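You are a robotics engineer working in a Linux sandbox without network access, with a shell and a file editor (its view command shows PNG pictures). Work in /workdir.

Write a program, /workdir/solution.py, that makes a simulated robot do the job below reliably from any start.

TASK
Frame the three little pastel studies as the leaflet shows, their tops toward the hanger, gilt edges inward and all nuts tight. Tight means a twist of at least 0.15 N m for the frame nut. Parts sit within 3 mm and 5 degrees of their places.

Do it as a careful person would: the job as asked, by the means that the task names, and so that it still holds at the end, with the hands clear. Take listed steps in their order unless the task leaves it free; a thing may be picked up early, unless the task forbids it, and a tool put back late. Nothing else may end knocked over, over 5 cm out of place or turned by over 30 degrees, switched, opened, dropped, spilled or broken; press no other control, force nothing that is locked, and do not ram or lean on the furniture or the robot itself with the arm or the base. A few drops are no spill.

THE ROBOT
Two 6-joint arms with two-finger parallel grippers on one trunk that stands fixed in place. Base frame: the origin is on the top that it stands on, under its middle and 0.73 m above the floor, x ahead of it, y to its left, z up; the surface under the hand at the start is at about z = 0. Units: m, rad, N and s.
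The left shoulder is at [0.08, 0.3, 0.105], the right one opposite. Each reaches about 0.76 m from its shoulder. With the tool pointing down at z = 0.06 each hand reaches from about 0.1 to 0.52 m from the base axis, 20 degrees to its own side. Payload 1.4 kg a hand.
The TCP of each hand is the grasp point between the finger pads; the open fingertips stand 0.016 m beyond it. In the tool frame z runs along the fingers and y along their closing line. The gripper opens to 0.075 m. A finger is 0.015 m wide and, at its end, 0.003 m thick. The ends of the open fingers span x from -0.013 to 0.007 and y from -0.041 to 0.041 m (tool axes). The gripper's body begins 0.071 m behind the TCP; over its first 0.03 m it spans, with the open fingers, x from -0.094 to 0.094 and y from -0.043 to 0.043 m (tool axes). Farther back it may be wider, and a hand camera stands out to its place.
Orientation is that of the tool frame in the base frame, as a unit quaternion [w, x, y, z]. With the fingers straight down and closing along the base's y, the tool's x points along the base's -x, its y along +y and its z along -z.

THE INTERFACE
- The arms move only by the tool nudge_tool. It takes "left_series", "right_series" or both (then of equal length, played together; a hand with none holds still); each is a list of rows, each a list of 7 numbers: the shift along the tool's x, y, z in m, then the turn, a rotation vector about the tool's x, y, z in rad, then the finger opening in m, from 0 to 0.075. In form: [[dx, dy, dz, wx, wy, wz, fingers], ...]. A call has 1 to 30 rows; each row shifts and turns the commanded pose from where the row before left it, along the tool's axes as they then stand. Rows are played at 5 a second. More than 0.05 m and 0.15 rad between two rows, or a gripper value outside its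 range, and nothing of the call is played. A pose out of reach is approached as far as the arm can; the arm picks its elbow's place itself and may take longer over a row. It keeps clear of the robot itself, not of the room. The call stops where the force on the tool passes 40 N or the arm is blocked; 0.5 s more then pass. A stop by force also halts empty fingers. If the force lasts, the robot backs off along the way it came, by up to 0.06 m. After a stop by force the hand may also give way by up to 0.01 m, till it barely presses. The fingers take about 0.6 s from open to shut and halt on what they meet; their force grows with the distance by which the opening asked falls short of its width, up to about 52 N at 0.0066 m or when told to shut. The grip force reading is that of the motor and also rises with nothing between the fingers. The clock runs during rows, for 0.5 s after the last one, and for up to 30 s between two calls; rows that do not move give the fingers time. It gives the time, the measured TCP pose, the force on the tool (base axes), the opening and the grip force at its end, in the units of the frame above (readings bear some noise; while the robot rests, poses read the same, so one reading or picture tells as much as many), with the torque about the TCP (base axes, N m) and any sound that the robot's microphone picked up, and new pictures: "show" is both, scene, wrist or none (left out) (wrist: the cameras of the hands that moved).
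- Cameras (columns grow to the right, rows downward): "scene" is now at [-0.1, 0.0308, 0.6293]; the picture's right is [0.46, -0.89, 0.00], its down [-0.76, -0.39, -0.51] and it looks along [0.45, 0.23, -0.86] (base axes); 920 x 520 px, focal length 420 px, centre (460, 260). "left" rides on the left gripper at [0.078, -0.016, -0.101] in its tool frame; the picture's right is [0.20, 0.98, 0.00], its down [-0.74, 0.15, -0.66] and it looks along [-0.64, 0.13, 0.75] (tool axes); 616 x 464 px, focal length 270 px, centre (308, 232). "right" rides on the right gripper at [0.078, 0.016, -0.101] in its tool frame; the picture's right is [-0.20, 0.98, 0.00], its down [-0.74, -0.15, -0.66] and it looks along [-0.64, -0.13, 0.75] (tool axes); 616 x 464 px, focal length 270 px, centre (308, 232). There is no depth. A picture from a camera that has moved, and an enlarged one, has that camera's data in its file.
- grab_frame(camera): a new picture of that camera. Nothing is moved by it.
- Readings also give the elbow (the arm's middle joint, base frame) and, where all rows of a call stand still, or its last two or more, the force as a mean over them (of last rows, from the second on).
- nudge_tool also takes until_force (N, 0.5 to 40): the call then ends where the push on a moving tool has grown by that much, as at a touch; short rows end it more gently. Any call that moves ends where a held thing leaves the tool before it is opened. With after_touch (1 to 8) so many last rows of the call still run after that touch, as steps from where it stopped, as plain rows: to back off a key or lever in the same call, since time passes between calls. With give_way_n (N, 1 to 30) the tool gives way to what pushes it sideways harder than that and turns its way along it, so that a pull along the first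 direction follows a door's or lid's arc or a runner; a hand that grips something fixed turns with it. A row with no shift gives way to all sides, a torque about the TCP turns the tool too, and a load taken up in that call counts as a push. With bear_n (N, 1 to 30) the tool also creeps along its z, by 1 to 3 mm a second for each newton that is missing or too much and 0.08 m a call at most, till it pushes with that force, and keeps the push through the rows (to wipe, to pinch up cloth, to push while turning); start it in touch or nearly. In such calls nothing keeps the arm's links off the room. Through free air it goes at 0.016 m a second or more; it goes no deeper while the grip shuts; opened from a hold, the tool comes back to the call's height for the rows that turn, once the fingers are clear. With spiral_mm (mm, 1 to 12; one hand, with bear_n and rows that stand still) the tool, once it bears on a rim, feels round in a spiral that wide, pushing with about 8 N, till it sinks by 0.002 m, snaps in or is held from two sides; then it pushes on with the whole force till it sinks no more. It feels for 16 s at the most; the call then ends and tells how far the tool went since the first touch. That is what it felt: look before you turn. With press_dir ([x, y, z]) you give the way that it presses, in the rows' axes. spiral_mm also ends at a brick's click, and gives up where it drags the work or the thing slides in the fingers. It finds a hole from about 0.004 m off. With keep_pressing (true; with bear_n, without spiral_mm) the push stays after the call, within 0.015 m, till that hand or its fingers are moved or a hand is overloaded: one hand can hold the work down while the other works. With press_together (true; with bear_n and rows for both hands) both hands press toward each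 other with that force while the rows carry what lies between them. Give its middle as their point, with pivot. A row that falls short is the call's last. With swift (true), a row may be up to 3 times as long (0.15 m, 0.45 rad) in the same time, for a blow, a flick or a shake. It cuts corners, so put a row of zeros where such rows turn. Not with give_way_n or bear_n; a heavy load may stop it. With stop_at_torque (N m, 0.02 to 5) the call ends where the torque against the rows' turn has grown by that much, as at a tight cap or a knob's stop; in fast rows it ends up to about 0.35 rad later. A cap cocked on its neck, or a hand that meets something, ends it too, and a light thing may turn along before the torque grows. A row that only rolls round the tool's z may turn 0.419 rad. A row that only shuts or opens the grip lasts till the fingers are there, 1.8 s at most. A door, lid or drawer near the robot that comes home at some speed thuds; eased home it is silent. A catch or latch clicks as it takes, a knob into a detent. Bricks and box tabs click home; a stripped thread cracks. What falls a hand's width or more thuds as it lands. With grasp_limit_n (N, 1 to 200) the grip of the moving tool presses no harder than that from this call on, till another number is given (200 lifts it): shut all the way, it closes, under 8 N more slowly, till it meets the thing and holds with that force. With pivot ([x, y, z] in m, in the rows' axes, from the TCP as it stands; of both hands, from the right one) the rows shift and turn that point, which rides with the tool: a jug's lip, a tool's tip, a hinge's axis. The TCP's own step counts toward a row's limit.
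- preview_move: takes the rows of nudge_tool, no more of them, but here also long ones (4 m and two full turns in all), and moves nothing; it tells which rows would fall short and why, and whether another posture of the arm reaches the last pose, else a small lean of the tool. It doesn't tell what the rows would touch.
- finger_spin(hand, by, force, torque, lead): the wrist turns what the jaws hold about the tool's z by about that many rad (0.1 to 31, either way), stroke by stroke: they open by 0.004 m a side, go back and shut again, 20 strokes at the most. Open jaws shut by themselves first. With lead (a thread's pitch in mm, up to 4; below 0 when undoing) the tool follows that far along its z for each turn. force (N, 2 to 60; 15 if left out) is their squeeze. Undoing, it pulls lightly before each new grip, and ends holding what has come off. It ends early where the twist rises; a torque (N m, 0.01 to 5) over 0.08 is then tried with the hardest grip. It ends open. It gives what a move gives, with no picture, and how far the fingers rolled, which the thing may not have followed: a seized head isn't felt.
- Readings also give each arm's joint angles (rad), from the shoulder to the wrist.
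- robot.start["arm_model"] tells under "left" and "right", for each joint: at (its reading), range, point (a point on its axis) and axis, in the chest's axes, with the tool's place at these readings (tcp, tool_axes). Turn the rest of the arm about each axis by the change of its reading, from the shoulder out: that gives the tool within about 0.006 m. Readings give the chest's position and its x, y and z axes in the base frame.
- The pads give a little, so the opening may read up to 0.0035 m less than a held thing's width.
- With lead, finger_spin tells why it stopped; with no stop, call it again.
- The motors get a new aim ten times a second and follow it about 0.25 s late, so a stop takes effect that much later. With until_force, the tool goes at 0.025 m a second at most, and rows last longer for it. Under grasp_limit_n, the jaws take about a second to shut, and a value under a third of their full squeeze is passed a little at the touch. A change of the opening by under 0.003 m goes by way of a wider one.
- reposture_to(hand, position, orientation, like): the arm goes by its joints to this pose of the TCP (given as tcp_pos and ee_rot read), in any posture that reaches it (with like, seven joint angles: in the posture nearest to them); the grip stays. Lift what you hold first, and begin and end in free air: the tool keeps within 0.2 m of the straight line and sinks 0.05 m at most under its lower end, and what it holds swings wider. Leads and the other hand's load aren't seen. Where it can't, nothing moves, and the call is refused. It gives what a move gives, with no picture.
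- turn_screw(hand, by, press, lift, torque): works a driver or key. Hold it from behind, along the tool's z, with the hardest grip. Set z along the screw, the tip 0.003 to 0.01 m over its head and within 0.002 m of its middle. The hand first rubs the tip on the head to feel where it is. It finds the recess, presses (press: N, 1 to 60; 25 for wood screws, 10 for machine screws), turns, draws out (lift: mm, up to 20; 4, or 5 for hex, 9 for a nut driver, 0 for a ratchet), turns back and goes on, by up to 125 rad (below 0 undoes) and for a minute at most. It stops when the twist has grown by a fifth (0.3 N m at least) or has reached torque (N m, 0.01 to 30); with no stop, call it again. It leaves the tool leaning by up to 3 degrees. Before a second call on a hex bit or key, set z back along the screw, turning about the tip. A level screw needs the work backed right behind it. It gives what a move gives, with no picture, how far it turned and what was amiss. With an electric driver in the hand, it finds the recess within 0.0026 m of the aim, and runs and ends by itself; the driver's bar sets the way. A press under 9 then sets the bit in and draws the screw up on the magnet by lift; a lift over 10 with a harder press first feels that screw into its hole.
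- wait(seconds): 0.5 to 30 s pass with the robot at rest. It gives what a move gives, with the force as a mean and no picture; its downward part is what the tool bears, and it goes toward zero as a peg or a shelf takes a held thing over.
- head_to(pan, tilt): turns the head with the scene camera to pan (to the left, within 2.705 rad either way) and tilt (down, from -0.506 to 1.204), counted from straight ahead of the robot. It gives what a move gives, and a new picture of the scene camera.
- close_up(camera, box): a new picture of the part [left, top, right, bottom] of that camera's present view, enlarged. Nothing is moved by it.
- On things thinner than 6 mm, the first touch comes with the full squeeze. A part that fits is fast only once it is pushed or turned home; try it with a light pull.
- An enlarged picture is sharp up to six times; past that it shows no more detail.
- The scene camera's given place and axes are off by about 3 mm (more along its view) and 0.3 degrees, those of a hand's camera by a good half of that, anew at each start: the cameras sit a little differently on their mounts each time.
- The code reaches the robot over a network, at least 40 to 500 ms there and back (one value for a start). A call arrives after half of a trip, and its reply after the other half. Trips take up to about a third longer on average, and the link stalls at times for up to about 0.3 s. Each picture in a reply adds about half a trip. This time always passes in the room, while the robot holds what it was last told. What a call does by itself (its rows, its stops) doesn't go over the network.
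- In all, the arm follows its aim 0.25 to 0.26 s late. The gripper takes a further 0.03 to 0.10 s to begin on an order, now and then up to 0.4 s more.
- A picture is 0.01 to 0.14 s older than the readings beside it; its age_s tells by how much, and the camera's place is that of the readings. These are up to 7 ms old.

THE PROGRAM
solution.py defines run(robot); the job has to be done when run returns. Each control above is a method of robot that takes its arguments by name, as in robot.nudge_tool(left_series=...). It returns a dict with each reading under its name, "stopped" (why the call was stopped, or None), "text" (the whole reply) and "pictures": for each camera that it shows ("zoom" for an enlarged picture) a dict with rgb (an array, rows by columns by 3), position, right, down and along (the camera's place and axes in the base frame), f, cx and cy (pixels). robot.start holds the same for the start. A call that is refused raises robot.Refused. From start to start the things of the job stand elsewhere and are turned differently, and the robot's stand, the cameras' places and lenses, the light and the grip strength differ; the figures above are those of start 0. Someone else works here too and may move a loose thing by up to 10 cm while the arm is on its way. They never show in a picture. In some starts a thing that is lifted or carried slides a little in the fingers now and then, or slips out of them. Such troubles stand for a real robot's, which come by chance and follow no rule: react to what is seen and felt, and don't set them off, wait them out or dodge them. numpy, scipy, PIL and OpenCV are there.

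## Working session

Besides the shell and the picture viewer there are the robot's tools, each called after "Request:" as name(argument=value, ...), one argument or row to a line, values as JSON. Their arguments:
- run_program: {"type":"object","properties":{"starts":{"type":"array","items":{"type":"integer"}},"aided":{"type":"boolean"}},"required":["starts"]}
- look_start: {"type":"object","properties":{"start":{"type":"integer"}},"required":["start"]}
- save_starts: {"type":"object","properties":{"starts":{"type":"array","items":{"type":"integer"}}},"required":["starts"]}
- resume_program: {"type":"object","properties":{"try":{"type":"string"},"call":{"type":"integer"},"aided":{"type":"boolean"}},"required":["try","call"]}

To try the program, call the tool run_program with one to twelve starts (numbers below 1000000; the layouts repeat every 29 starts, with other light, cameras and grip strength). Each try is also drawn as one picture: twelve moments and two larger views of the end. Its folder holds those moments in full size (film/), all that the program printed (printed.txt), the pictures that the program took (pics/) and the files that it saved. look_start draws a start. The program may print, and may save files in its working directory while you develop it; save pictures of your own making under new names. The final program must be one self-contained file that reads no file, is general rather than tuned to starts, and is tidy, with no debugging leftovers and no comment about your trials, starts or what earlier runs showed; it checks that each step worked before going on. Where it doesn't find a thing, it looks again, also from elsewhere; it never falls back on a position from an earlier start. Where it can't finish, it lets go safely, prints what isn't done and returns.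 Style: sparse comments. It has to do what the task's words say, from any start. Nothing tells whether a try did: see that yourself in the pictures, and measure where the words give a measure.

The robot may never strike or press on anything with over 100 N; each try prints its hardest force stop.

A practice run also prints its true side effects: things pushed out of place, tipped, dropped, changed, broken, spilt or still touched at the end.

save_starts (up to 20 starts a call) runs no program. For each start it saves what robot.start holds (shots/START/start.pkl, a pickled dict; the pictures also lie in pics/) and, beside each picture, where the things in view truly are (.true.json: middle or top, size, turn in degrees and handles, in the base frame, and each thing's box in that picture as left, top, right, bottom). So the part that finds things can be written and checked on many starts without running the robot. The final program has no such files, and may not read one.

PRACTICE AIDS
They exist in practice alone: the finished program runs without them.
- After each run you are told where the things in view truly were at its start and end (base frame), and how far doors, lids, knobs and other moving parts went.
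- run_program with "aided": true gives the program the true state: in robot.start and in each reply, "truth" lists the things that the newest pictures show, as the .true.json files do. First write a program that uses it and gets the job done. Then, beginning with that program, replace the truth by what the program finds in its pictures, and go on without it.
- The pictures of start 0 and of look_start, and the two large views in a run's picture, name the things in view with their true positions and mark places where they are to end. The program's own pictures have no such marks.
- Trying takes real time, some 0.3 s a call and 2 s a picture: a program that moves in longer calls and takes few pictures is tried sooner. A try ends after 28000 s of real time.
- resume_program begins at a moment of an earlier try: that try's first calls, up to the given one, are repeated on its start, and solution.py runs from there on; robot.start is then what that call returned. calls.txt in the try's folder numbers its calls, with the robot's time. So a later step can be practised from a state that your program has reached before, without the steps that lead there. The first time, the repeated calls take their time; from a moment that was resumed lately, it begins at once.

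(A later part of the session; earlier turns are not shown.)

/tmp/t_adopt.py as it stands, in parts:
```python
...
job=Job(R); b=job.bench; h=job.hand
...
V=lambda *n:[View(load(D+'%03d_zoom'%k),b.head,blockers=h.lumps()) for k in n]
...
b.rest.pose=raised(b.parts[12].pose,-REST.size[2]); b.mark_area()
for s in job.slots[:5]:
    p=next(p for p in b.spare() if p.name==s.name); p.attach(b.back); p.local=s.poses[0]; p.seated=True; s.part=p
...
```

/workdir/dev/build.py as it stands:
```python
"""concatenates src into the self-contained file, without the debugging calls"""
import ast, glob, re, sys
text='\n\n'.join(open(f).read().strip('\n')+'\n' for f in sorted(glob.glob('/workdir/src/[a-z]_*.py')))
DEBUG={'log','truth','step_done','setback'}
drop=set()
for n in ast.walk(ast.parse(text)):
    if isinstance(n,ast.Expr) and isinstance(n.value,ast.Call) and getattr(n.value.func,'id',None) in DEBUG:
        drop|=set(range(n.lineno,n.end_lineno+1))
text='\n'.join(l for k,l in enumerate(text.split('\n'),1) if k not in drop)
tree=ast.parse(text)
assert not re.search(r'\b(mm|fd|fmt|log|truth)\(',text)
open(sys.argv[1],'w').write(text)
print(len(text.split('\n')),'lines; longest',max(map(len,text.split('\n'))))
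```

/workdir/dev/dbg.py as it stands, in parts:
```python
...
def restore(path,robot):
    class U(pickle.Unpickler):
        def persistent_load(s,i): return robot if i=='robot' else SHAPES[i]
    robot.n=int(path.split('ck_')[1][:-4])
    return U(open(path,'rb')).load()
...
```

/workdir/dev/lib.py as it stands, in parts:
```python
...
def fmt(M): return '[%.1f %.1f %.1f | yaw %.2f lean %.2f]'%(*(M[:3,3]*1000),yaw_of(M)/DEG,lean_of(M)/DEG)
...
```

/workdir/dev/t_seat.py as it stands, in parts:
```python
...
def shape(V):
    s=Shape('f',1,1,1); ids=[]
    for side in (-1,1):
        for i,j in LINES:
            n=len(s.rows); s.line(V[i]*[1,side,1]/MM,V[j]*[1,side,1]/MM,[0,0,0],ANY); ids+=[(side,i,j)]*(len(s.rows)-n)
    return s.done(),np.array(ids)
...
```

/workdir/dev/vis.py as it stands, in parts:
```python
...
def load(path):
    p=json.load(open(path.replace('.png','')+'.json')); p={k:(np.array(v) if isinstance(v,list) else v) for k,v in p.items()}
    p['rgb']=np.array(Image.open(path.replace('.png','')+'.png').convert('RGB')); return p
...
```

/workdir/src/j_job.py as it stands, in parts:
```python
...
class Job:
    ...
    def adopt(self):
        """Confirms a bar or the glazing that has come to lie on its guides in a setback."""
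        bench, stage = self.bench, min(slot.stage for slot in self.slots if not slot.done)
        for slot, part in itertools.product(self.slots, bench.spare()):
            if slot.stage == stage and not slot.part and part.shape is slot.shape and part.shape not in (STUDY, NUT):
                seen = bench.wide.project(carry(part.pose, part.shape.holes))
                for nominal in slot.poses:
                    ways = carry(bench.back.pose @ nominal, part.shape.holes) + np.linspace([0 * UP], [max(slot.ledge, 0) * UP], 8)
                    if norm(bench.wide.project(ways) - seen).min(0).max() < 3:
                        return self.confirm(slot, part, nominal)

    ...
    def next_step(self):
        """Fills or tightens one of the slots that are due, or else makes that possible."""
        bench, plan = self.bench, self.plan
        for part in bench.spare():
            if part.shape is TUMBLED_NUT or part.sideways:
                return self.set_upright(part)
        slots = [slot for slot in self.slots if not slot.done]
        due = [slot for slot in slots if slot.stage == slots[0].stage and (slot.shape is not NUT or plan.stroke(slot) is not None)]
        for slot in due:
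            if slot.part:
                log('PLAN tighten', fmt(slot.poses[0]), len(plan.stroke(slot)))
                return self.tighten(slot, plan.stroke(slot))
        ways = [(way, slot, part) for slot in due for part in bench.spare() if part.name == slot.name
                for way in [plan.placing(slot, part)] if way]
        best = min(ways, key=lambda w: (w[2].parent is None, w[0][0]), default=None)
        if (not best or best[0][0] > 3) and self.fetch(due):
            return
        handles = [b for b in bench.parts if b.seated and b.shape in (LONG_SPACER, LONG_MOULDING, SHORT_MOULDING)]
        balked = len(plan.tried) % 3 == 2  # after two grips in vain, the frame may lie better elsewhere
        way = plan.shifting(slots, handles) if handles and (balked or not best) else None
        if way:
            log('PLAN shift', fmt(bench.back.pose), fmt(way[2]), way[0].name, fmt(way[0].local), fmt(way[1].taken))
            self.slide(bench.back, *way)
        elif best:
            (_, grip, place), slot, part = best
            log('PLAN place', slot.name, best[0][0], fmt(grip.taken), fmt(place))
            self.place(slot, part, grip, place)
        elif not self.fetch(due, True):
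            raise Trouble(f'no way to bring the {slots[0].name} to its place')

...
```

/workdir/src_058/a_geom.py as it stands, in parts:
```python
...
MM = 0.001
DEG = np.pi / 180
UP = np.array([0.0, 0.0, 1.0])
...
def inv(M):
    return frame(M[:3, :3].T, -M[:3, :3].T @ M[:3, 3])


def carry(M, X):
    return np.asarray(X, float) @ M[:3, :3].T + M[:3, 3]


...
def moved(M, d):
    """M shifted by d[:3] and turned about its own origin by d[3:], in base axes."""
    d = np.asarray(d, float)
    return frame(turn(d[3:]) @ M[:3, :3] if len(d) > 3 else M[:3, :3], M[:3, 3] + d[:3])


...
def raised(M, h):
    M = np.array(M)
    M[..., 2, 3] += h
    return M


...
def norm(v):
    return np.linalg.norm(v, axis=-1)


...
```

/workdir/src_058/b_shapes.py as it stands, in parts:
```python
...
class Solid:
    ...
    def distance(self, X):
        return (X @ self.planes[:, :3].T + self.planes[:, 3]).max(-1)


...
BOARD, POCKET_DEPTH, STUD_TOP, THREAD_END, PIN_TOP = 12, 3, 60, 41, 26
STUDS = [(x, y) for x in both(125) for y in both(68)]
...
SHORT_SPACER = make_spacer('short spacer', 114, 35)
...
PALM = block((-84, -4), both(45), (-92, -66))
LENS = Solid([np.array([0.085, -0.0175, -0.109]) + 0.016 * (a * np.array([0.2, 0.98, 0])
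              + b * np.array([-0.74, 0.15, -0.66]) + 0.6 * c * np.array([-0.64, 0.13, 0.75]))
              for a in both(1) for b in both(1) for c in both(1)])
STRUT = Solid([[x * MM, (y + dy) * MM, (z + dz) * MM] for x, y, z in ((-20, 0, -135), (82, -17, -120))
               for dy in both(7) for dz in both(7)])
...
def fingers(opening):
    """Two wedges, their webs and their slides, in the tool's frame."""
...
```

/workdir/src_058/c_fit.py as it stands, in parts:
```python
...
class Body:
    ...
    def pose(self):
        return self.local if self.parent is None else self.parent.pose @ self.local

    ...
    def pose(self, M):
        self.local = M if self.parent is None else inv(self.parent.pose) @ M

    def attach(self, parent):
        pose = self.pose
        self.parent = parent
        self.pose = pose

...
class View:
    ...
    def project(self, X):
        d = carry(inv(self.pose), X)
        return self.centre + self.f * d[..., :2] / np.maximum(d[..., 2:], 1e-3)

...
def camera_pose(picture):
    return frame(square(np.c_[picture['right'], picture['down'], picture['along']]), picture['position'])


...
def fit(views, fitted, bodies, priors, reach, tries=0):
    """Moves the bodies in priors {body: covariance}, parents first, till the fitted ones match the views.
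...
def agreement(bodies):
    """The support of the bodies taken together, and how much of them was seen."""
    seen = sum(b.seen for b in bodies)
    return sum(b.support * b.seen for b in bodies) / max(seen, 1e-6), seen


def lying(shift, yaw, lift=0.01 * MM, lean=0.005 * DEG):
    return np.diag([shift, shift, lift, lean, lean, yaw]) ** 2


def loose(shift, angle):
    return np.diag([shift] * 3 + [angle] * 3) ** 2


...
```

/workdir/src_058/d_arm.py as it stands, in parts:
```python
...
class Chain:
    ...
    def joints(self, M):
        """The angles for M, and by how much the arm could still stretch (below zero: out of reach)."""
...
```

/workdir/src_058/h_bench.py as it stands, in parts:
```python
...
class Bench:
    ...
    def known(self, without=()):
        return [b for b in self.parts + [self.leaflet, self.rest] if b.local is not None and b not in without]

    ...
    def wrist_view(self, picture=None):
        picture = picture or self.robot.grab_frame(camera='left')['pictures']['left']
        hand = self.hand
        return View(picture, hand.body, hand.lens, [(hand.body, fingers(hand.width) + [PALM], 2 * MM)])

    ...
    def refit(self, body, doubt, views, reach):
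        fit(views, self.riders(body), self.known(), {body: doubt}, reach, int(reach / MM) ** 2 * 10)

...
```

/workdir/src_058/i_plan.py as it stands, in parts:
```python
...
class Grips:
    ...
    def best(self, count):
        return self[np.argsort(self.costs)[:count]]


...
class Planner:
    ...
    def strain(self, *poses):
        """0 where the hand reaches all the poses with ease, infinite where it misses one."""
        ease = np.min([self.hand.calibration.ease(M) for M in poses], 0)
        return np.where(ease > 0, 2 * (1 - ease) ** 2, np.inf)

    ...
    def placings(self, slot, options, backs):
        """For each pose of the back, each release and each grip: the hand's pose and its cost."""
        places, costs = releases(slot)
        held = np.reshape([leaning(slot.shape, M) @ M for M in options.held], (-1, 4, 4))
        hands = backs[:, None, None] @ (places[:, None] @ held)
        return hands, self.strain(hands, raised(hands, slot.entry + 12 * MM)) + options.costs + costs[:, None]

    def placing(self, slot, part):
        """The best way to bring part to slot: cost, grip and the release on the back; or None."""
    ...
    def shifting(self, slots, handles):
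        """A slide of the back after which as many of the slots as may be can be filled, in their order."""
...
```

View /tmp/ta/ends.png

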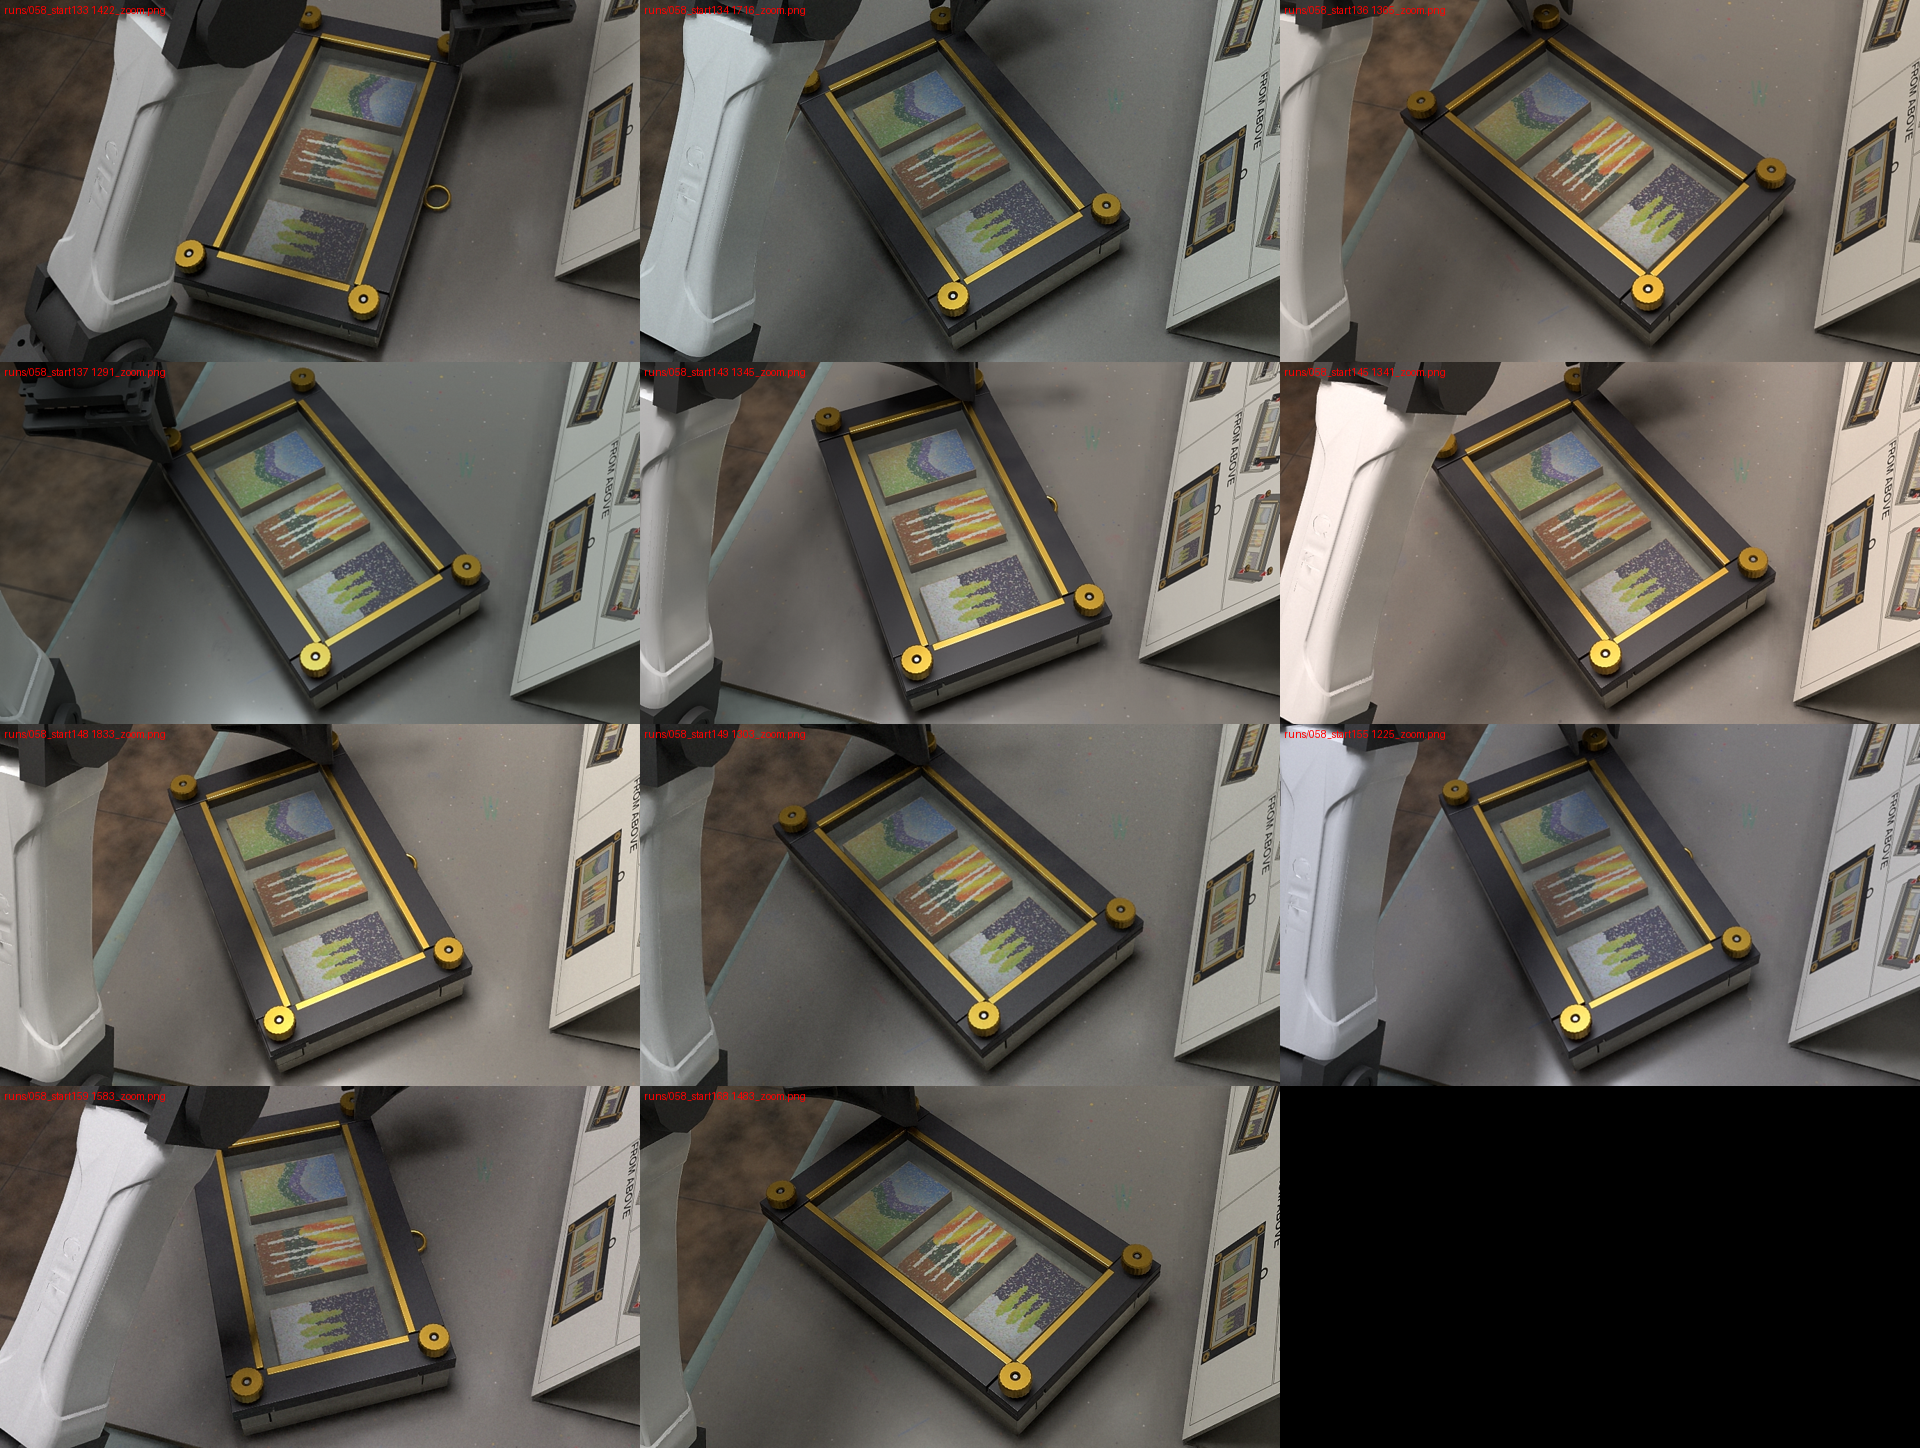

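```bash
cd /tmp/ta; sed '/^blank=/,$d' /tmp/t_adopt.py > /tmp/t_stud.py; cat >> /tmp/t_stud.py <<'E'
lib.log=lambda *a:None
ss=sorted([p for p in b.parts if p.shape is SHORT_SPACER],key=lambda p:p.pose[0,3])
ss[0].attach(b.back); ss[0].local=job.slots[6].poses[0] if job.slots[6].poses[0][0,3]<0 else job.slots[5].poses[0]; ss[0].seated=True
ss[1].local=None
h.width=0.0165
back0=b.back.pose
for w in (832,843,850,857,863,871,875,883,892):
    if not os.path.exists(D+'%03d_left.png'%w): continue
    pic=load(D+'%03d_left'%w); h.q=h.chain.joints(camera_pose(pic)@inv(h.lens))[0]
    h.body.pose=h.calibration.pose(h.q); b.back.pose=back0
    views=[b.wrist_view(pic)]+V(w+1)
    b.back.pose=back0; b.refit(b.back,lying(6*MM,2*DEG),views[1:],14*MM)
    parts=b.known([b.leaflet])
    fit(views[:1],parts,b.known(),{h.body:loose(10*MM,3*DEG)},35*MM,8000)
    fit(views,parts,b.known(),{h.body:loose(4*MM,1.5*DEG),b.back:lying(2*MM,1*DEG)},8*MM,600)
    H=h.body.pose
    tips=carry(inv(H)@b.back.pose,np.array([[x,y,STUD_TOP] for x,y in STUDS])*MM); tip=tips[norm(tips).argmin()]
    d=min(s.distance(tip[None])[0] for s in fingers(h.width)+[PALM,STRUT,LENS])
    print(w,'sup %.2f/%d'%agreement(parts),'q',(h.q/DEG).round(0),'hand on back',fmt(inv(b.back.pose)@H),'tip in tool',(tip/MM).round(1),'clear %.1f'%(d/MM),'back',fmt(b.back.pose),flush=True)
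E
timeout 200 python3 /tmp/t_stud.py | tail -10; cd /workdir; grep -n "^class Relief" -A48 src/*.py | cut -d- -f3-; sed -n 278,304p src/j_job.py
```

```text
short spacer [108.1 2.3 15.3 | yaw 93.18 lean 2.99] False
832 sup 0.89/601 q [ 35. -32. 149.  26.  55. -48.] hand on back [-302.2 41.3 41.6 | yaw -113.41 lean 134.04] tip in tool [ 55.7 150.3 -82.2] clear 105.3 back [515.7 197.3 9.0 | yaw 22.90 lean 0.00]
843 sup 0.83/870 q [ -4.  54.  42.  58.  48. -66.] hand on back [137.3 21.6 57.2 | yaw -88.45 lean 134.61] tip in tool [ 30.5 -12.2 -35.2] clear 22.5 back [517.9 196.2 9.0 | yaw 22.86 lean 0.00]
850 sup 0.83/795 q [ -5.  58.  37.  61.  48. -67.] hand on back [143.3 8.6 37.8 | yaw -86.48 lean 133.08] tip in tool [ 25.1 -14.4 -59.4] clear 16.1 back [517.7 196.3 9.0 | yaw 22.93 lean 0.00]
857 sup 0.80/831 q [ -4.  56.  40.  58.  48. -66.] hand on back [155.4 14.9 43.3 | yaw -86.88 lean 133.86] tip in tool [ 25.3 -28.5 -50.7] clear 16.3 back [517.8 196.3 9.0 | yaw 22.92 lean 0.00]
863 sup 0.83/806 q [ -5.  56.  41.  57.  48. -66.] hand on back [136.9 19.2 42.6 | yaw -84.66 lean 133.59] tip in tool [ 21.3  -8.8 -47.9] clear 13.0 back [517.7 196.3 9.0 | yaw 22.94 lean 0.00]
871 sup 0.83/826 q [ -5.  57.  38.  59.  48. -67.] hand on back [149.9 21.4 44.6 | yaw -90.07 lean 134.25] tip in tool [ 21.5 -24.9 -44.2] clear 12.9 back [517.7 196.4 9.0 | yaw 22.95 lean 0.00]
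875 sup 0.84/824 q [ -4.  56.  41.  56.  48. -66.] hand on back [144.3 20.5 43.0 | yaw -88.29 lean 134.41] tip in tool [ 20.9 -19.1 -46. ] clear 12.3 back [517.7 196.3 9.0 | yaw 22.96 lean 0.00]
883 sup 0.81/792 q [ -5.  58.  37.  60.  48. -66.] hand on back [151.0 15.4 41.2 | yaw -84.84 lean 133.66] tip in tool [ 23.6 -22.4 -52.4] clear 14.6 back [517.7 196.4 9.0 | yaw 22.94 lean 0.00]
892 sup 0.83/825 q [ -4.  55.  44.  55.  48. -66.] hand on back [140.2 19.4 42.8 | yaw -86.85 lean 134.18] tip in tool [ 21.7 -13.8 -47.2] clear 13.2 back [517.7 196.4 9.0 | yaw 22.94 lean 0.00]
src/e_room.py:34:class Relief:
    """The height of everything on the table, widened by a small and by a large margin."""
    CELL, CORNER, SIZE = 2 * MM, np.array([-0.15, -0.35]), (620, 520)

    def __init__(self, bodies, foot=None):
        top = np.full(self.SIZE, MAT, np.float32)
        for b in bodies:
            for solid in b.shape.solids:
                self.stamp(top, b.pose, solid)
        if foot is not None:
            self.stamp(top, flat(*foot[:2], 0), post(0, 0, 42, (0, 100), 12))
        disc = lambda n: cv2.getStructuringElement(cv2.MORPH_ELLIPSE, (n, n))
        self.fine, self.wide = cv2.dilate(top, disc(3)), cv2.dilate(top, disc(9))

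    def stamp(self, top, pose, solid):
        corners = carry(pose, solid.corners)
        cells = np.rint((corners[:, :2] - self.CORNER) / self.CELL).astype(np.int32)
        low, high = np.maximum(cells.min(0), 0), np.minimum(cells.max(0) + 1, self.SIZE)
        if (high <= low).any():
            return
        mask = np.zeros(high - low, np.uint8)
        cv2.fillConvexPoly(mask, cv2.convexHull(np.ascontiguousarray((cells - low)[:, ::-1], np.int32)), 1)
        x, y = np.meshgrid(*(np.arange(low[k], high[k]) * self.CELL + self.CORNER[k] for k in (0, 1)), indexing='ij')
        height = np.full(mask.shape, corners[:, 2].max())
        for n, d in zip(solid.planes[:, :3] @ pose[:3, :3].T, solid.planes[:, 3]):
            if n[2] > 0.3:
                height = np.minimum(height, (n @ pose[:3, 3] - d - n[0] * x - n[1] * y) / n[2])
        area = top[low[0]:high[0], low[1]:high[1]]
        np.maximum(area, height * mask, out=area, casting='unsafe')

    def above(self, X, wide=True):
        """How far the lowest of the points X (last but one axis) is over the relief."""
        cells = np.clip(((X[..., :2] - self.CORNER) / self.CELL + 0.5).astype(int), 0, np.array(self.SIZE) - 1)
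        return (X[..., 2] - (self.wide if wide else self.fine)[cells[..., 0], cells[..., 1]]).min(-1)

    def hand(self, poses, opening):
        """The clearances of the finger ends and of the rest of the hand."""
        tips, rest = hand_skin(int(round(opening / MM)))
        return self.above(spread_over(poses, tips), False), self.above(spread_over(poses, rest))
            if heights.max() < -5 * MM and height < 5 * MM or heights.mean() > -1.5 * MM:
                break
        if slot.shape is NUT and heights.max() > -4 * MM and height < 5 * MM:
            self.shake_down(aim, entry - 7 * MM, entry - 9 * MM, 2.5 * MM)
            log('   swayed', mm(self.offsets(place, entry)))
        self.inspect(slot)
        log('   seen', mm(self.offsets(place, entry)))
        truth(slot.name)
        return self.offsets(place, entry)[:, 2].max()

    def lift_off(self, camera, error):
        """Lifts the held part off a guide's tip, which has told how much farther from camera it is than was thought."""
        hand, part = self.hand, self.bench.held
        sight = unit(part.pose[:3, 3] - camera[:3, 3])
        part.pose = moved(part.pose, sight / max(-sight[2], 0.4) * error)
        self.hold, hand.trim = part.local, np.zeros(6)
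        hand.go([raised(hand.pose, 8 * MM)], step=4 * MM)

    def engage(self, slot, place):
        """Lowers the held part till its holes have taken the guides."""
        bench, hand = self.bench, self.hand
        if slot.shape is NUT:
            # Only the hand's camera sees a nut; set down beside its bore, it feels the height of the stud.
            top = self.touch_down(slot, place, 5 * MM * (inv(bench.back.pose) @ hand.pose)[:3, 1], 8 * MM, 1.5 * MM)
            if top < -8 * MM:
                raise Trouble('the nut is not over its stud')
            self.lift_off(hand.pose @ hand.lens, top)
```

```bash
cd /workdir; sed -n 330,420p src/i_plan.py; for f in runs/05[3-7]_*/log.txt; do grep -H -E "^PLAN (place (short|glaz|long m)|shift)|^TROUBLE" $f | awk -v f=$(dirname $f) 'BEGIN{printf "%s: ",f} {sub(/^[^:]*:/,""); if($2=="shift")printf "SHIFT "; else if($1=="TROUBLE") printf "[%s %s %s] ",$2,$3,$4; else if($3=="glazing") printf "G%.1f ",$4; else printf "%s%s%.1f ",substr($3,1,1),substr($4,1,1),$5} END{print ""}'; done
```

```text
            if rough[k] - effort[k] - now - 0.05 * cost > best[0]:
                tried += 1
                gain = min(rough[k], checked(ends[k])) - effort[k] - now - 0.05 * cost
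                best = max(best, (gain, (part, grip, ends[k])), key=lambda r: r[0])
        return best[1]

    def handle_for(self, load, part, options, way, relief):
        """The best grip on part to lead load along way; one that has to twist little is better."""
        hands = way[::-4, None] @ (inv(load.pose) @ part.pose @ options.held)
        d, spread = gap(load.pose, way[-1]), norm(load.shape.size[:2]) / 3.6
        arms = hands[..., :3, 3] - way[::-4, None, :3, 3]
        twist = (spread ** 2 * d[5] - np.cross(arms, d[:3])[..., 2]) / np.hypot(norm(d[:3]), spread * d[5])
        costs = options.costs + self.strain(hands).max(0) + (np.abs(twist).max(0) / 0.06) ** 2
        for g in np.argsort(costs)[:min(12, np.isfinite(costs).sum())]:
            if self.fits(relief, hands[:, g], girth(part.shape) + 7 * MM).all():
                return costs[g], part, options[g]
        return np.inf, None, None

    def fetching(self, part, slots):
        """A slide that brings part to where it can be taken up for one of the slots."""
        options = grips(part.shape)
        costs = np.min([self.placings(slot, options, self.bench.back.pose[None])[1][0].min(0) for slot in slots], 0)
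        options = Grips(options.taken, options.held, costs) if np.isfinite(costs).any() else options
        options = options.best(40)
        relief, opening = self.bench.relief(part), girth(part.shape) + 12 * MM

        def worth(poses, checked=False):
            picks = poses[:, None] @ options.taken
            costs = self.strain(picks, picks @ BACK_OFF) + options.costs
            if checked:
                costs[~(self.fits(relief, picks, opening) & self.fits(relief, picks @ BACK_OFF, opening))] = np.inf
            cost, far = costs.min(1), norm(poses[:, :2, 3] - self.hand.chain.foot[:2])
            return np.where(np.isfinite(cost), 3 - 0.2 * np.minimum(cost, 8), -3 * np.abs(far - 0.35))

        return self.slide_for(part, [part], worth, lambda pose: worth(pose[None], True)[0])

    def shifting(self, slots, handles):
        """A slide of the back after which as many of the slots as may be can be filled, in their order."""
        bench, start = self.bench, self.bench.back.pose
        parts = {slot: [p for p in bench.spare() if p.name == slot.name] for slot in slots}
        options = {part: self.takeable(part, without=bench.back) for part in bench.spare()}
        far = {part: self.takeable(part, True, bench.back) for part, some in options.items() if awkward(part, some)}
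        outline = Relief([b for b in bench.parts if b.rides(bench.back)])

        def tally(cost_of):
            worth, alive = 0, True
            for _, group in itertools.groupby(slots, lambda slot: slot.stage):
                costs = np.array([cost_of(slot) for slot in group])
                worth = worth + (alive * np.isfinite(costs) * (1 - 0.08 * np.minimum(costs, 8))).sum(0)
                alive = alive & np.isfinite(costs).all(0)
                if not np.any(alive):
                    break
            return worth

        def blocked(part, some, backs):
            """For each pose of the back and each grip: whether the back is in the way of the hand or of what it drags."""
            X = spread_over(part.pose @ some.taken, hand_skin(30)[1])
            X = np.take_along_axis(X, np.argsort(X[..., 2])[:, :400:6, None], 1)
            if part in far:
                X = np.hstack([X, np.tile(carry(part.pose, sole_of(part.shape)[::20]), (len(X), 1, 1))])
                X = np.hstack([X + self.homeward(part) * share for share in (0, 0.5, 1)])
            return np.array([outline.above(spread_over(start @ inv(M), X)) for M in backs]) < 2 * MM

        def rough_cost(slot, backs):
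            if slot.shape is NUT:
                hands = self.circling(slot, backs)
                costs = np.sort(self.strain(hands, raised(hands, 20 * MM)))[:, :18].mean(1)
                if slot.part:
                    return costs
                hemmed = np.mean([blocked(p, some.best(20), backs).all(1) if len(some.costs) else np.zeros(len(backs))
                                  for p in parts[slot] for some in [far.get(p, options[p])]], 0)
                return np.where(hemmed < 1, costs + 4 * hemmed, np.inf)
            part = max(parts[slot], key=lambda p: len(options[p].costs))
            some = (grips(slot.shape) if part in far else options[part]).best(100)
            if not len(some.costs):
                return np.zeros(len(backs))
            costs = self.placings(slot, some, backs)[1].min(1)
            costs[blocked(part, far[part].best(20), backs).all(1) if part in far else blocked(part, some, backs)] = np.inf
            return costs.min(1, initial=np.inf)

        def draggable(part):
            some = self.takeable(part, True)
            return len(some.costs) and not blocked(part, some, [bench.back.pose]).all() or part.shape is NUT and self.raking(part)

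        def exact_cost(slot):
            if slot.shape is NUT:
                way = self.stroke(slot)
                return (25 - len(way)) / 6 if way is not None and (slot.part or any(map(draggable, parts[slot]))) else np.inf
            ways = [self.placing(slot, part) for part in parts[slot]]
            return min([np.inf] + [way[0] for way in ways if way] + [2.0 for p in parts[slot] if p in far and draggable(p)])

runs/053_start69: [the long spacer] [the long spacer] 
runs/054_start46: 
runs/055_start101: SHIFT SHIFT SHIFT SHIFT ss0.0 SHIFT ss2.2 [the short spacer] ss2.2 G1.4 lm1.4 lm3.1 sm0.2 SHIFT sm3.5 SHIFT 
runs/055_start106: SHIFT SHIFT SHIFT SHIFT SHIFT SHIFT SHIFT SHIFT ss0.0 SHIFT ss1.1 G1.4 lm0.5 lm2.0 sm0.2 sm1.5 SHIFT 
runs/055_start109: SHIFT ss0.0 SHIFT ss1.5 G1.4 lm1.3 lm1.5 sm0.2 sm1.8 SHIFT 
runs/055_start110: [the birch is] SHIFT SHIFT SHIFT SHIFT SHIFT SHIFT ss0.0 SHIFT ss1.2 G1.1 lm0.7 lm2.1 sm0.2 sm1.6 SHIFT SHIFT 
runs/055_start111: SHIFT ss0.0 SHIFT ss1.8 G1.0 lm1.6 lm2.0 sm0.2 SHIFT sm2.4 [the arm stopped:] SHIFT 
runs/055_start112: [the hill is] [the arm stopped:] SHIFT ss0.0 SHIFT ss1.1 G1.8 lm1.4 lm1.8 sm0.2 SHIFT sm3.1 SHIFT 
runs/055_start113: SHIFT SHIFT SHIFT SHIFT ss0.0 SHIFT ss1.7 G1.0 lm1.4 lm2.5 sm0.2 sm2.1 SHIFT 
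runs/055_start115: ss0.0 SHIFT ss2.3 G1.6 lm1.5 lm3.3 sm0.2 sm2.7 SHIFT 
runs/055_start90: SHIFT SHIFT SHIFT SHIFT SHIFT ss0.0 SHIFT ss2.1 [the short spacer] ss2.1 G1.4 lm1.9 lm3.2 sm0.2 SHIFT sm1.7 SHIFT 
runs/055_start92: SHIFT SHIFT SHIFT ss0.0 SHIFT ss1.2 G1.3 lm0.7 lm2.5 sm0.2 sm1.6 SHIFT SHIFT 
runs/055_start94: SHIFT ss0.0 SHIFT ss1.6 G1.4 lm1.9 lm2.0 sm0.2 SHIFT sm3.6 SHIFT 
runs/055_start97: SHIFT SHIFT SHIFT SHIFT SHIFT SHIFT SHIFT SHIFT SHIFT SHIFT ss0.0 SHIFT ss1.2 G1.4 lm1.1 lm1.2 sm0.5 sm1.6 SHIFT 
runs/057_start120: [the hill is] 
runs/057_start122: [the birch is] SHIFT ss0.0 SHIFT ss1.5 G1.5 lm1.1 lm1.6 sm0.2 sm1.7 
runs/057_start127: SHIFT SHIFT SHIFT SHIFT SHIFT SHIFT SHIFT SHIFT SHIFT SHIFT SHIFT SHIFT SHIFT SHIFT ss0.0 SHIFT ss2.2 G2.2 lm1.8 [no free way] lm2.0 lm2.6 sm0.2 SHIFT sm3.2 
```

```bash
cd /workdir; python3 - <<'E'
p='src/j_job.py'; s=open(p).read()
old="""        way = plan.shifting(slots, handles) if handles and (balked or not best) else None
"""
new="""        steep = best and best[2].shape is SHORT_SPACER and best[0][0] > 2.8  # the hand would lie low over a stud
        way = plan.shifting(slots, handles) if handles and (balked or steep or not best) else None
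"""
assert s.count(old)==1; s=s.replace(old,new)
old="""                    ways = carry(bench.back.pose @ nominal, part.shape.holes) + np.linspace([0 * UP], [max(slot.ledge, 0) * UP], 8)
                    if norm(bench.wide.project(ways) - seen).min(0).max() < 3:
"""
new="""                    rises = np.linspace(0, max(slot.ledge, 0), 8)[:, None, None] * UP
                    guides = carry(bench.back.pose @ nominal, part.shape.holes) + rises
                    if norm(bench.wide.project(guides) - seen).min(0).max() < 3:
"""
assert s.count(old)==1; s=s.replace(old,new)
open(p,'w').write(s)
E
cd /tmp/ta; sed '/^blank=/,$d' /tmp/t_adopt.py | sed 's/^for s in job.slots\[:5\]:/first={p:p.pose for p in b.parts}\n&/' > /tmp/t_steep.py; cat >> /tmp/t_steep.py <<'E'
lib.log=lambda *a: print('   ',*[str(x)[:70] for x in a],flush=True) if str(a[0]).startswith('PLAN') else None
ss=sorted([p for p in b.parts if p.shape is SHORT_SPACER],key=lambda p:p.pose[0,3])
slot=min(job.slots[5:7],key=lambda s:s.poses[0][0,3])
ss[0].attach(b.back); ss[0].local=slot.poses[0]; ss[0].seated=True; slot.part=ss[0]
far=max(job.slots[5:7],key=lambda s:s.poses[0][0,3])
job.place=job.slide=job.rake=job.tighten=lambda *a:None
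ss[1].askew=False; back=b.back.pose
for M in [first[p] for p in ss]:
  for dx in (0,-0.012):
    ss[1].pose=M; b.back.pose=moved(back,[dx,0,0]); w=job.plan.placing(far,ss[1]); print('spacer',fmt(M),dx,'cost',w and w[0],flush=True)
    t=time.time()
    try: job.next_step()
    except Trouble as e: print(e)
    print('%.1fs'%(time.time()-t))
E
(timeout 150 python3 /tmp/t_steep.py | tail -14) & (timeout 150 python3 /tmp/t_adopt.py | grep -E "SEATED|short spacer'") ; wait
```

```text
    SEATED? short spacer [[0.5, 0.2, 0.1], [0.6, 0.2, 0.2]] 1.03 72
[('short spacer', True), ('short spacer', False)] 5.1s
[('short spacer', True), ('short spacer', False)] 0.0s
[('short spacer', True), ('short spacer', False)] 0.0s
12 26 60 41 [('long spacer', 0.029), ('long spacer', 0.029), ('short spacer', -0.004999999999999999), ('short spacer', -0.004999999999999999), ('glazing', 0.011), ('long moulding', 0.008), ('long moulding', 0.008)] [515.1 195.6 9.0 | yaw 23.10 lean 0.00]
[]
    polish back 0.20/3.33 -> 0.22/3.35 [13.0 3.1 -0.0 | 0.00 0.00 3.91]
    polish short spacer 0.02/0.61 -> 0.07/0.61 [-10.8 -3.7 -0.0 | -0.00 -0.00 1.50]
    polish short spacer 0.06/0.59 -> 0.09/0.59 [0.1 1.4 0.0 | -0.00 0.00 0.86]
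    polish nut 0.78/0.45 -> 0.78/0.45 [-0.0 -0.0 -0.0 | -0.00 0.00 0.02]
    polish short spacer 0.02/0.61 -> 0.07/0.61 [-10.8 -3.7 -0.0 | -0.00 -0.00 1.50]
    polish short spacer 0.06/0.59 -> 0.09/0.59 [0.1 1.4 0.0 | -0.00 0.00 0.86]
missing []
short spacer [-126.6 1.3 14.7 | yaw 92.27 lean 3.06] False
short spacer [108.1 2.3 15.3 | yaw 93.18 lean 2.99] False
spacer [164.5 79.5 9.0 | yaw 87.80 lean 0.00] 0 cost None
    PLAN shift [515.0 195.5 9.0 | yaw 23.11 lean 0.00] [515.2 176.0 9.0 | yaw 48.81 lean 0.00] long spacer [0.0 68.0 12.0 | yaw 0.00 lean 0.00] [-75.0 0.0 20.0 | yaw 0.00 lean 180.00]
21.8s
spacer [164.5 79.5 9.0 | yaw 87.80 lean 0.00] -0.012 cost 7.083187983365165
```

```bash
cd /tmp/ta; sed -i 's/for M in \[first\[p\] for p in ss\]:/for M in [first[ss[0]]]:/; s/for dx in (0,-0.012):/for dx in (-0.012,):/' /tmp/t_steep.py; (time timeout 200 python3 /tmp/t_steep.py 2>&1 | tail -4); cd /workdir; python3 dev/build.py /workdir/dev/solution_059.py; python3 dev/lint.py dev/solution_059.py; diff dev/solution_058.py dev/solution_059.py
```

```text
short spacer [108.1 2.3 15.3 | yaw 93.18 lean 2.99] False
spacer [164.5 79.5 9.0 | yaw 87.80 lean 0.00] -0.012 cost 7.083187983365165
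    PLAN place short spacer 7.083187983365165 [20.4 -0.0 19.3 | yaw 180.00 lean 135.00] [125.0 0.0 12.0 | yaw 90.00 lean 0.00]
12.4s
2381 lines; longest 140
unused global run 2372
[(2365, "print('Setback:', trouble)"), (2377, "print('Giving up:', trouble)"), (2380, "print('Not done: ' + ', '.join(left) if left else 'The studies are framed and all four nuts are tight.')")]
2206c2206,2209
<         nominal = min(slot.poses, key=lambda M: norm(gap(M, place)))
---
>         self.confirm(slot, part, min(slot.poses, key=lambda M: norm(gap(M, place))))
> 
>     def confirm(self, slot, part, nominal):
>         """Counts a part as seated once it is seen to be, pressing it home if it hangs on its guides."""
2221a2225,2236
>     def adopt(self):
>         """Confirms a bar or the glazing that has come to lie on its guides in a setback."""
>         bench, stage = self.bench, min(slot.stage for slot in self.slots if not slot.done)
>         for slot, part in itertools.product(self.slots, bench.spare()):
>             if slot.stage == stage and not slot.part and part.shape is slot.shape and part.shape not in (STUDY, NUT):
>                 seen = bench.wide.project(carry(part.pose, part.shape.holes))
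>                 for nominal in slot.poses:
>                     rises = np.linspace(0, max(slot.ledge, 0), 8)[:, None, None] * UP
>                     guides = carry(bench.back.pose @ nominal, part.shape.holes) + rises
>                     if norm(bench.wide.project(guides) - seen).min(0).max() < 3:
>                         return self.confirm(slot, part, nominal)
> 
2297c2312,2313
<         way = plan.shifting(slots, handles) if handles and (balked or not best) else None
---
>         steep = best and best[2].shape is SHORT_SPACER and best[0][0] > 2.8  # the hand would lie low over a stud
>         way = plan.shifting(slots, handles) if handles and (balked or steep or not best) else None
2343a2360,2361
>                 if setbacks % 2:
>                     self.adopt()
real	1m22.912s
user	1m9.032s
sys	0m0.834s
```

```bash
cd /workdir; python3 - <<'E'
p='src/j_job.py'; s=open(p).read()
new="""        way = plan.shifting(slots, handles) if handles and (balked or not best) else None
"""
old="""        steep = best and best[2].shape is SHORT_SPACER and best[0][0] > 2.8  # the hand would lie low over a stud
        way = plan.shifting(slots, handles) if handles and (balked or steep or not best) else None
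"""
assert s.count(old)==1; open(p,'w').write(s.replace(old,new))
p='src/i_plan.py'; s=open(p).read()
old="""        return hands, self.strain(hands, raised(hands, slot.entry + 12 * MM)) + options.costs + costs[:, None]
"""
new="""        # On a short spacer, a hand that leans far lies low over a stud.
        low = (slot.shape is SHORT_SPACER) & (-held[:, 2, 2] < np.cos(37 * DEG))
        costs = costs[:, None] + np.where(low, np.inf, options.costs)
        return hands, self.strain(hands, raised(hands, slot.entry + 12 * MM)) + costs
"""
assert s.count(old)==1; open(p,'w').write(s.replace(old,new))
E
cat > /tmp/t_same.py <<'E'
import sys,os; sys.path.insert(0,'/workdir/dev'); os.makedirs('/tmp/tb',exist_ok=True); os.chdir('/tmp/tb')
from dbg import *
import lib
lib.log=lambda *a: print('   ',*[str(x)[:60] for x in a][:4],flush=True) if str(a[0]).startswith('PLAN') else None
class R: pass
for f in sys.argv[1:]:
    job=restore('/workdir/runs/'+f,R())
    job.place=job.slide=job.rake=job.tighten=lambda *a:None
    print(f); job.next_step()
E
nproc; grep -E "^PLAN|^CHECK" runs/057_start122/log.txt | cut -c1-130 | sed -n 10,26p
(timeout 170 python3 /tmp/t_steep.py 2>&1 | tail -3) > /tmp/o1 & (timeout 170 python3 /tmp/t_same.py 057_start122/ck_{255,294,323,384}.pkl) > /tmp/o2 2>&1; wait; cat /tmp/o1 /tmp/o2; python3 dev/build.py /workdir/dev/solution_059.py; python3 dev/lint.py dev/solution_059.py
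```

```text
2
CHECKPOINT 132 step t=0 pics 57 cpu 77 wall 476
PLAN place long spacer 0.3849147885364184 [2.6 -0.0 21.0 | yaw 180.00 lean 165.00] [0.0 68.0 12.0 | yaw 180.00 lean 0.00]
CHECKPOINT 174 step t=0 pics 74 cpu 86 wall 604
PLAN shift [518.3 145.6 9.0 | yaw -2.14 lean 0.01] [507.0 152.5 9.0 | yaw -7.79 lean 0.01] long spacer [-0.1 67.9 12.0 | yaw -179.
CHECKPOINT 196 step t=0 pics 85 cpu 99 wall 680
PLAN fetch long spacer [752.2 246.8 9.0 | yaw -2.26 lean 0.00] [591.3 261.6 9.0 | yaw -11.43 lean 0.00] [-105.0 0.0 20.7 | yaw 0.0
CHECKPOINT 218 step t=0 pics 96 cpu 104 wall 758
PLAN place long spacer 0.5649235904311234 [-15.9 0.0 21.0 | yaw 0.00 lean 165.00] [0.0 -68.0 12.0 | yaw 0.00 lean 0.00]
CHECKPOINT 255 step t=0 pics 111 cpu 111 wall 865
PLAN place short spacer 0.0 [0.0 0.0 20.0 | yaw 0.00 lean 180.00] [-125.0 0.0 12.0 | yaw 90.00 lean 0.00]
CHECKPOINT 294 step t=0 pics 126 cpu 119 wall 957
PLAN shift [511.6 148.3 9.0 | yaw -6.52 lean 0.00] [524.0 183.7 9.0 | yaw 47.42 lean 0.00] long spacer [-0.1 -68.0 12.0 | yaw -0.0
CHECKPOINT 323 step t=0 pics 141 cpu 136 wall 1105
PLAN place short spacer 1.4570061112638721 [17.6 -0.0 20.9 | yaw 180.00 lean 155.00] [125.0 0.0 12.0 | yaw 90.00 lean 0.00]
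CHECKPOINT 384 step t=0 pics 162 cpu 149 wall 1275
PLAN place glazing 1.4665318479783742 [-0.2 76.0 5.4 | yaw 162.77 lean 119.50] [0.0 -0.2 34.7 | yaw 0.00 lean 4.00]
CHECKPOINT 421 step t=0 pics 175 cpu 157 wall 1395
spacer [164.5 79.5 9.0 | yaw 87.80 lean 0.00] -0.012 cost None
    PLAN fetch short spacer [164.5 79.5 9.0 | yaw 87.80 lean 0.00] [171.1 79.1 9.0 | yaw 70.75 lean 0.00] [28.2 -0.0 20.0 | yaw 0.00 lean 180.00]
19.5s
057_start122/ck_255.pkl
    PLAN place short spacer 0.0 [0.0 0.0 20.0 | yaw 0.00 lean 180.00]
057_start122/ck_294.pkl
    PLAN shift [511.6 148.3 9.0 | yaw -6.52 lean 0.00] [524.1 183.7 9.0 | yaw 47.42 lean 0.00] long spacer
057_start122/ck_323.pkl
    PLAN place short spacer 1.4570253777615072 [17.6 -0.0 20.9 | yaw 180.00 lean 155.00]
057_start122/ck_384.pkl
    PLAN place glazing 1.4674953780467517 [-0.2 76.0 5.4 | yaw 162.77 lean 119.50]
2383 lines; longest 140
unused global run 2374
[(2367, "print('Setback:', trouble)"), (2379, "print('Giving up:', trouble)"), (2382, "print('Not done: ' + ', '.join(left) if left else 'The studies are framed and all four nuts are tight.')")]
```

```bash
cd /workdir; cp dev/solution_059.py solution.py; cp -r src src_059; python3 -c "import solution; print('ok')"
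```

```text
ok
```

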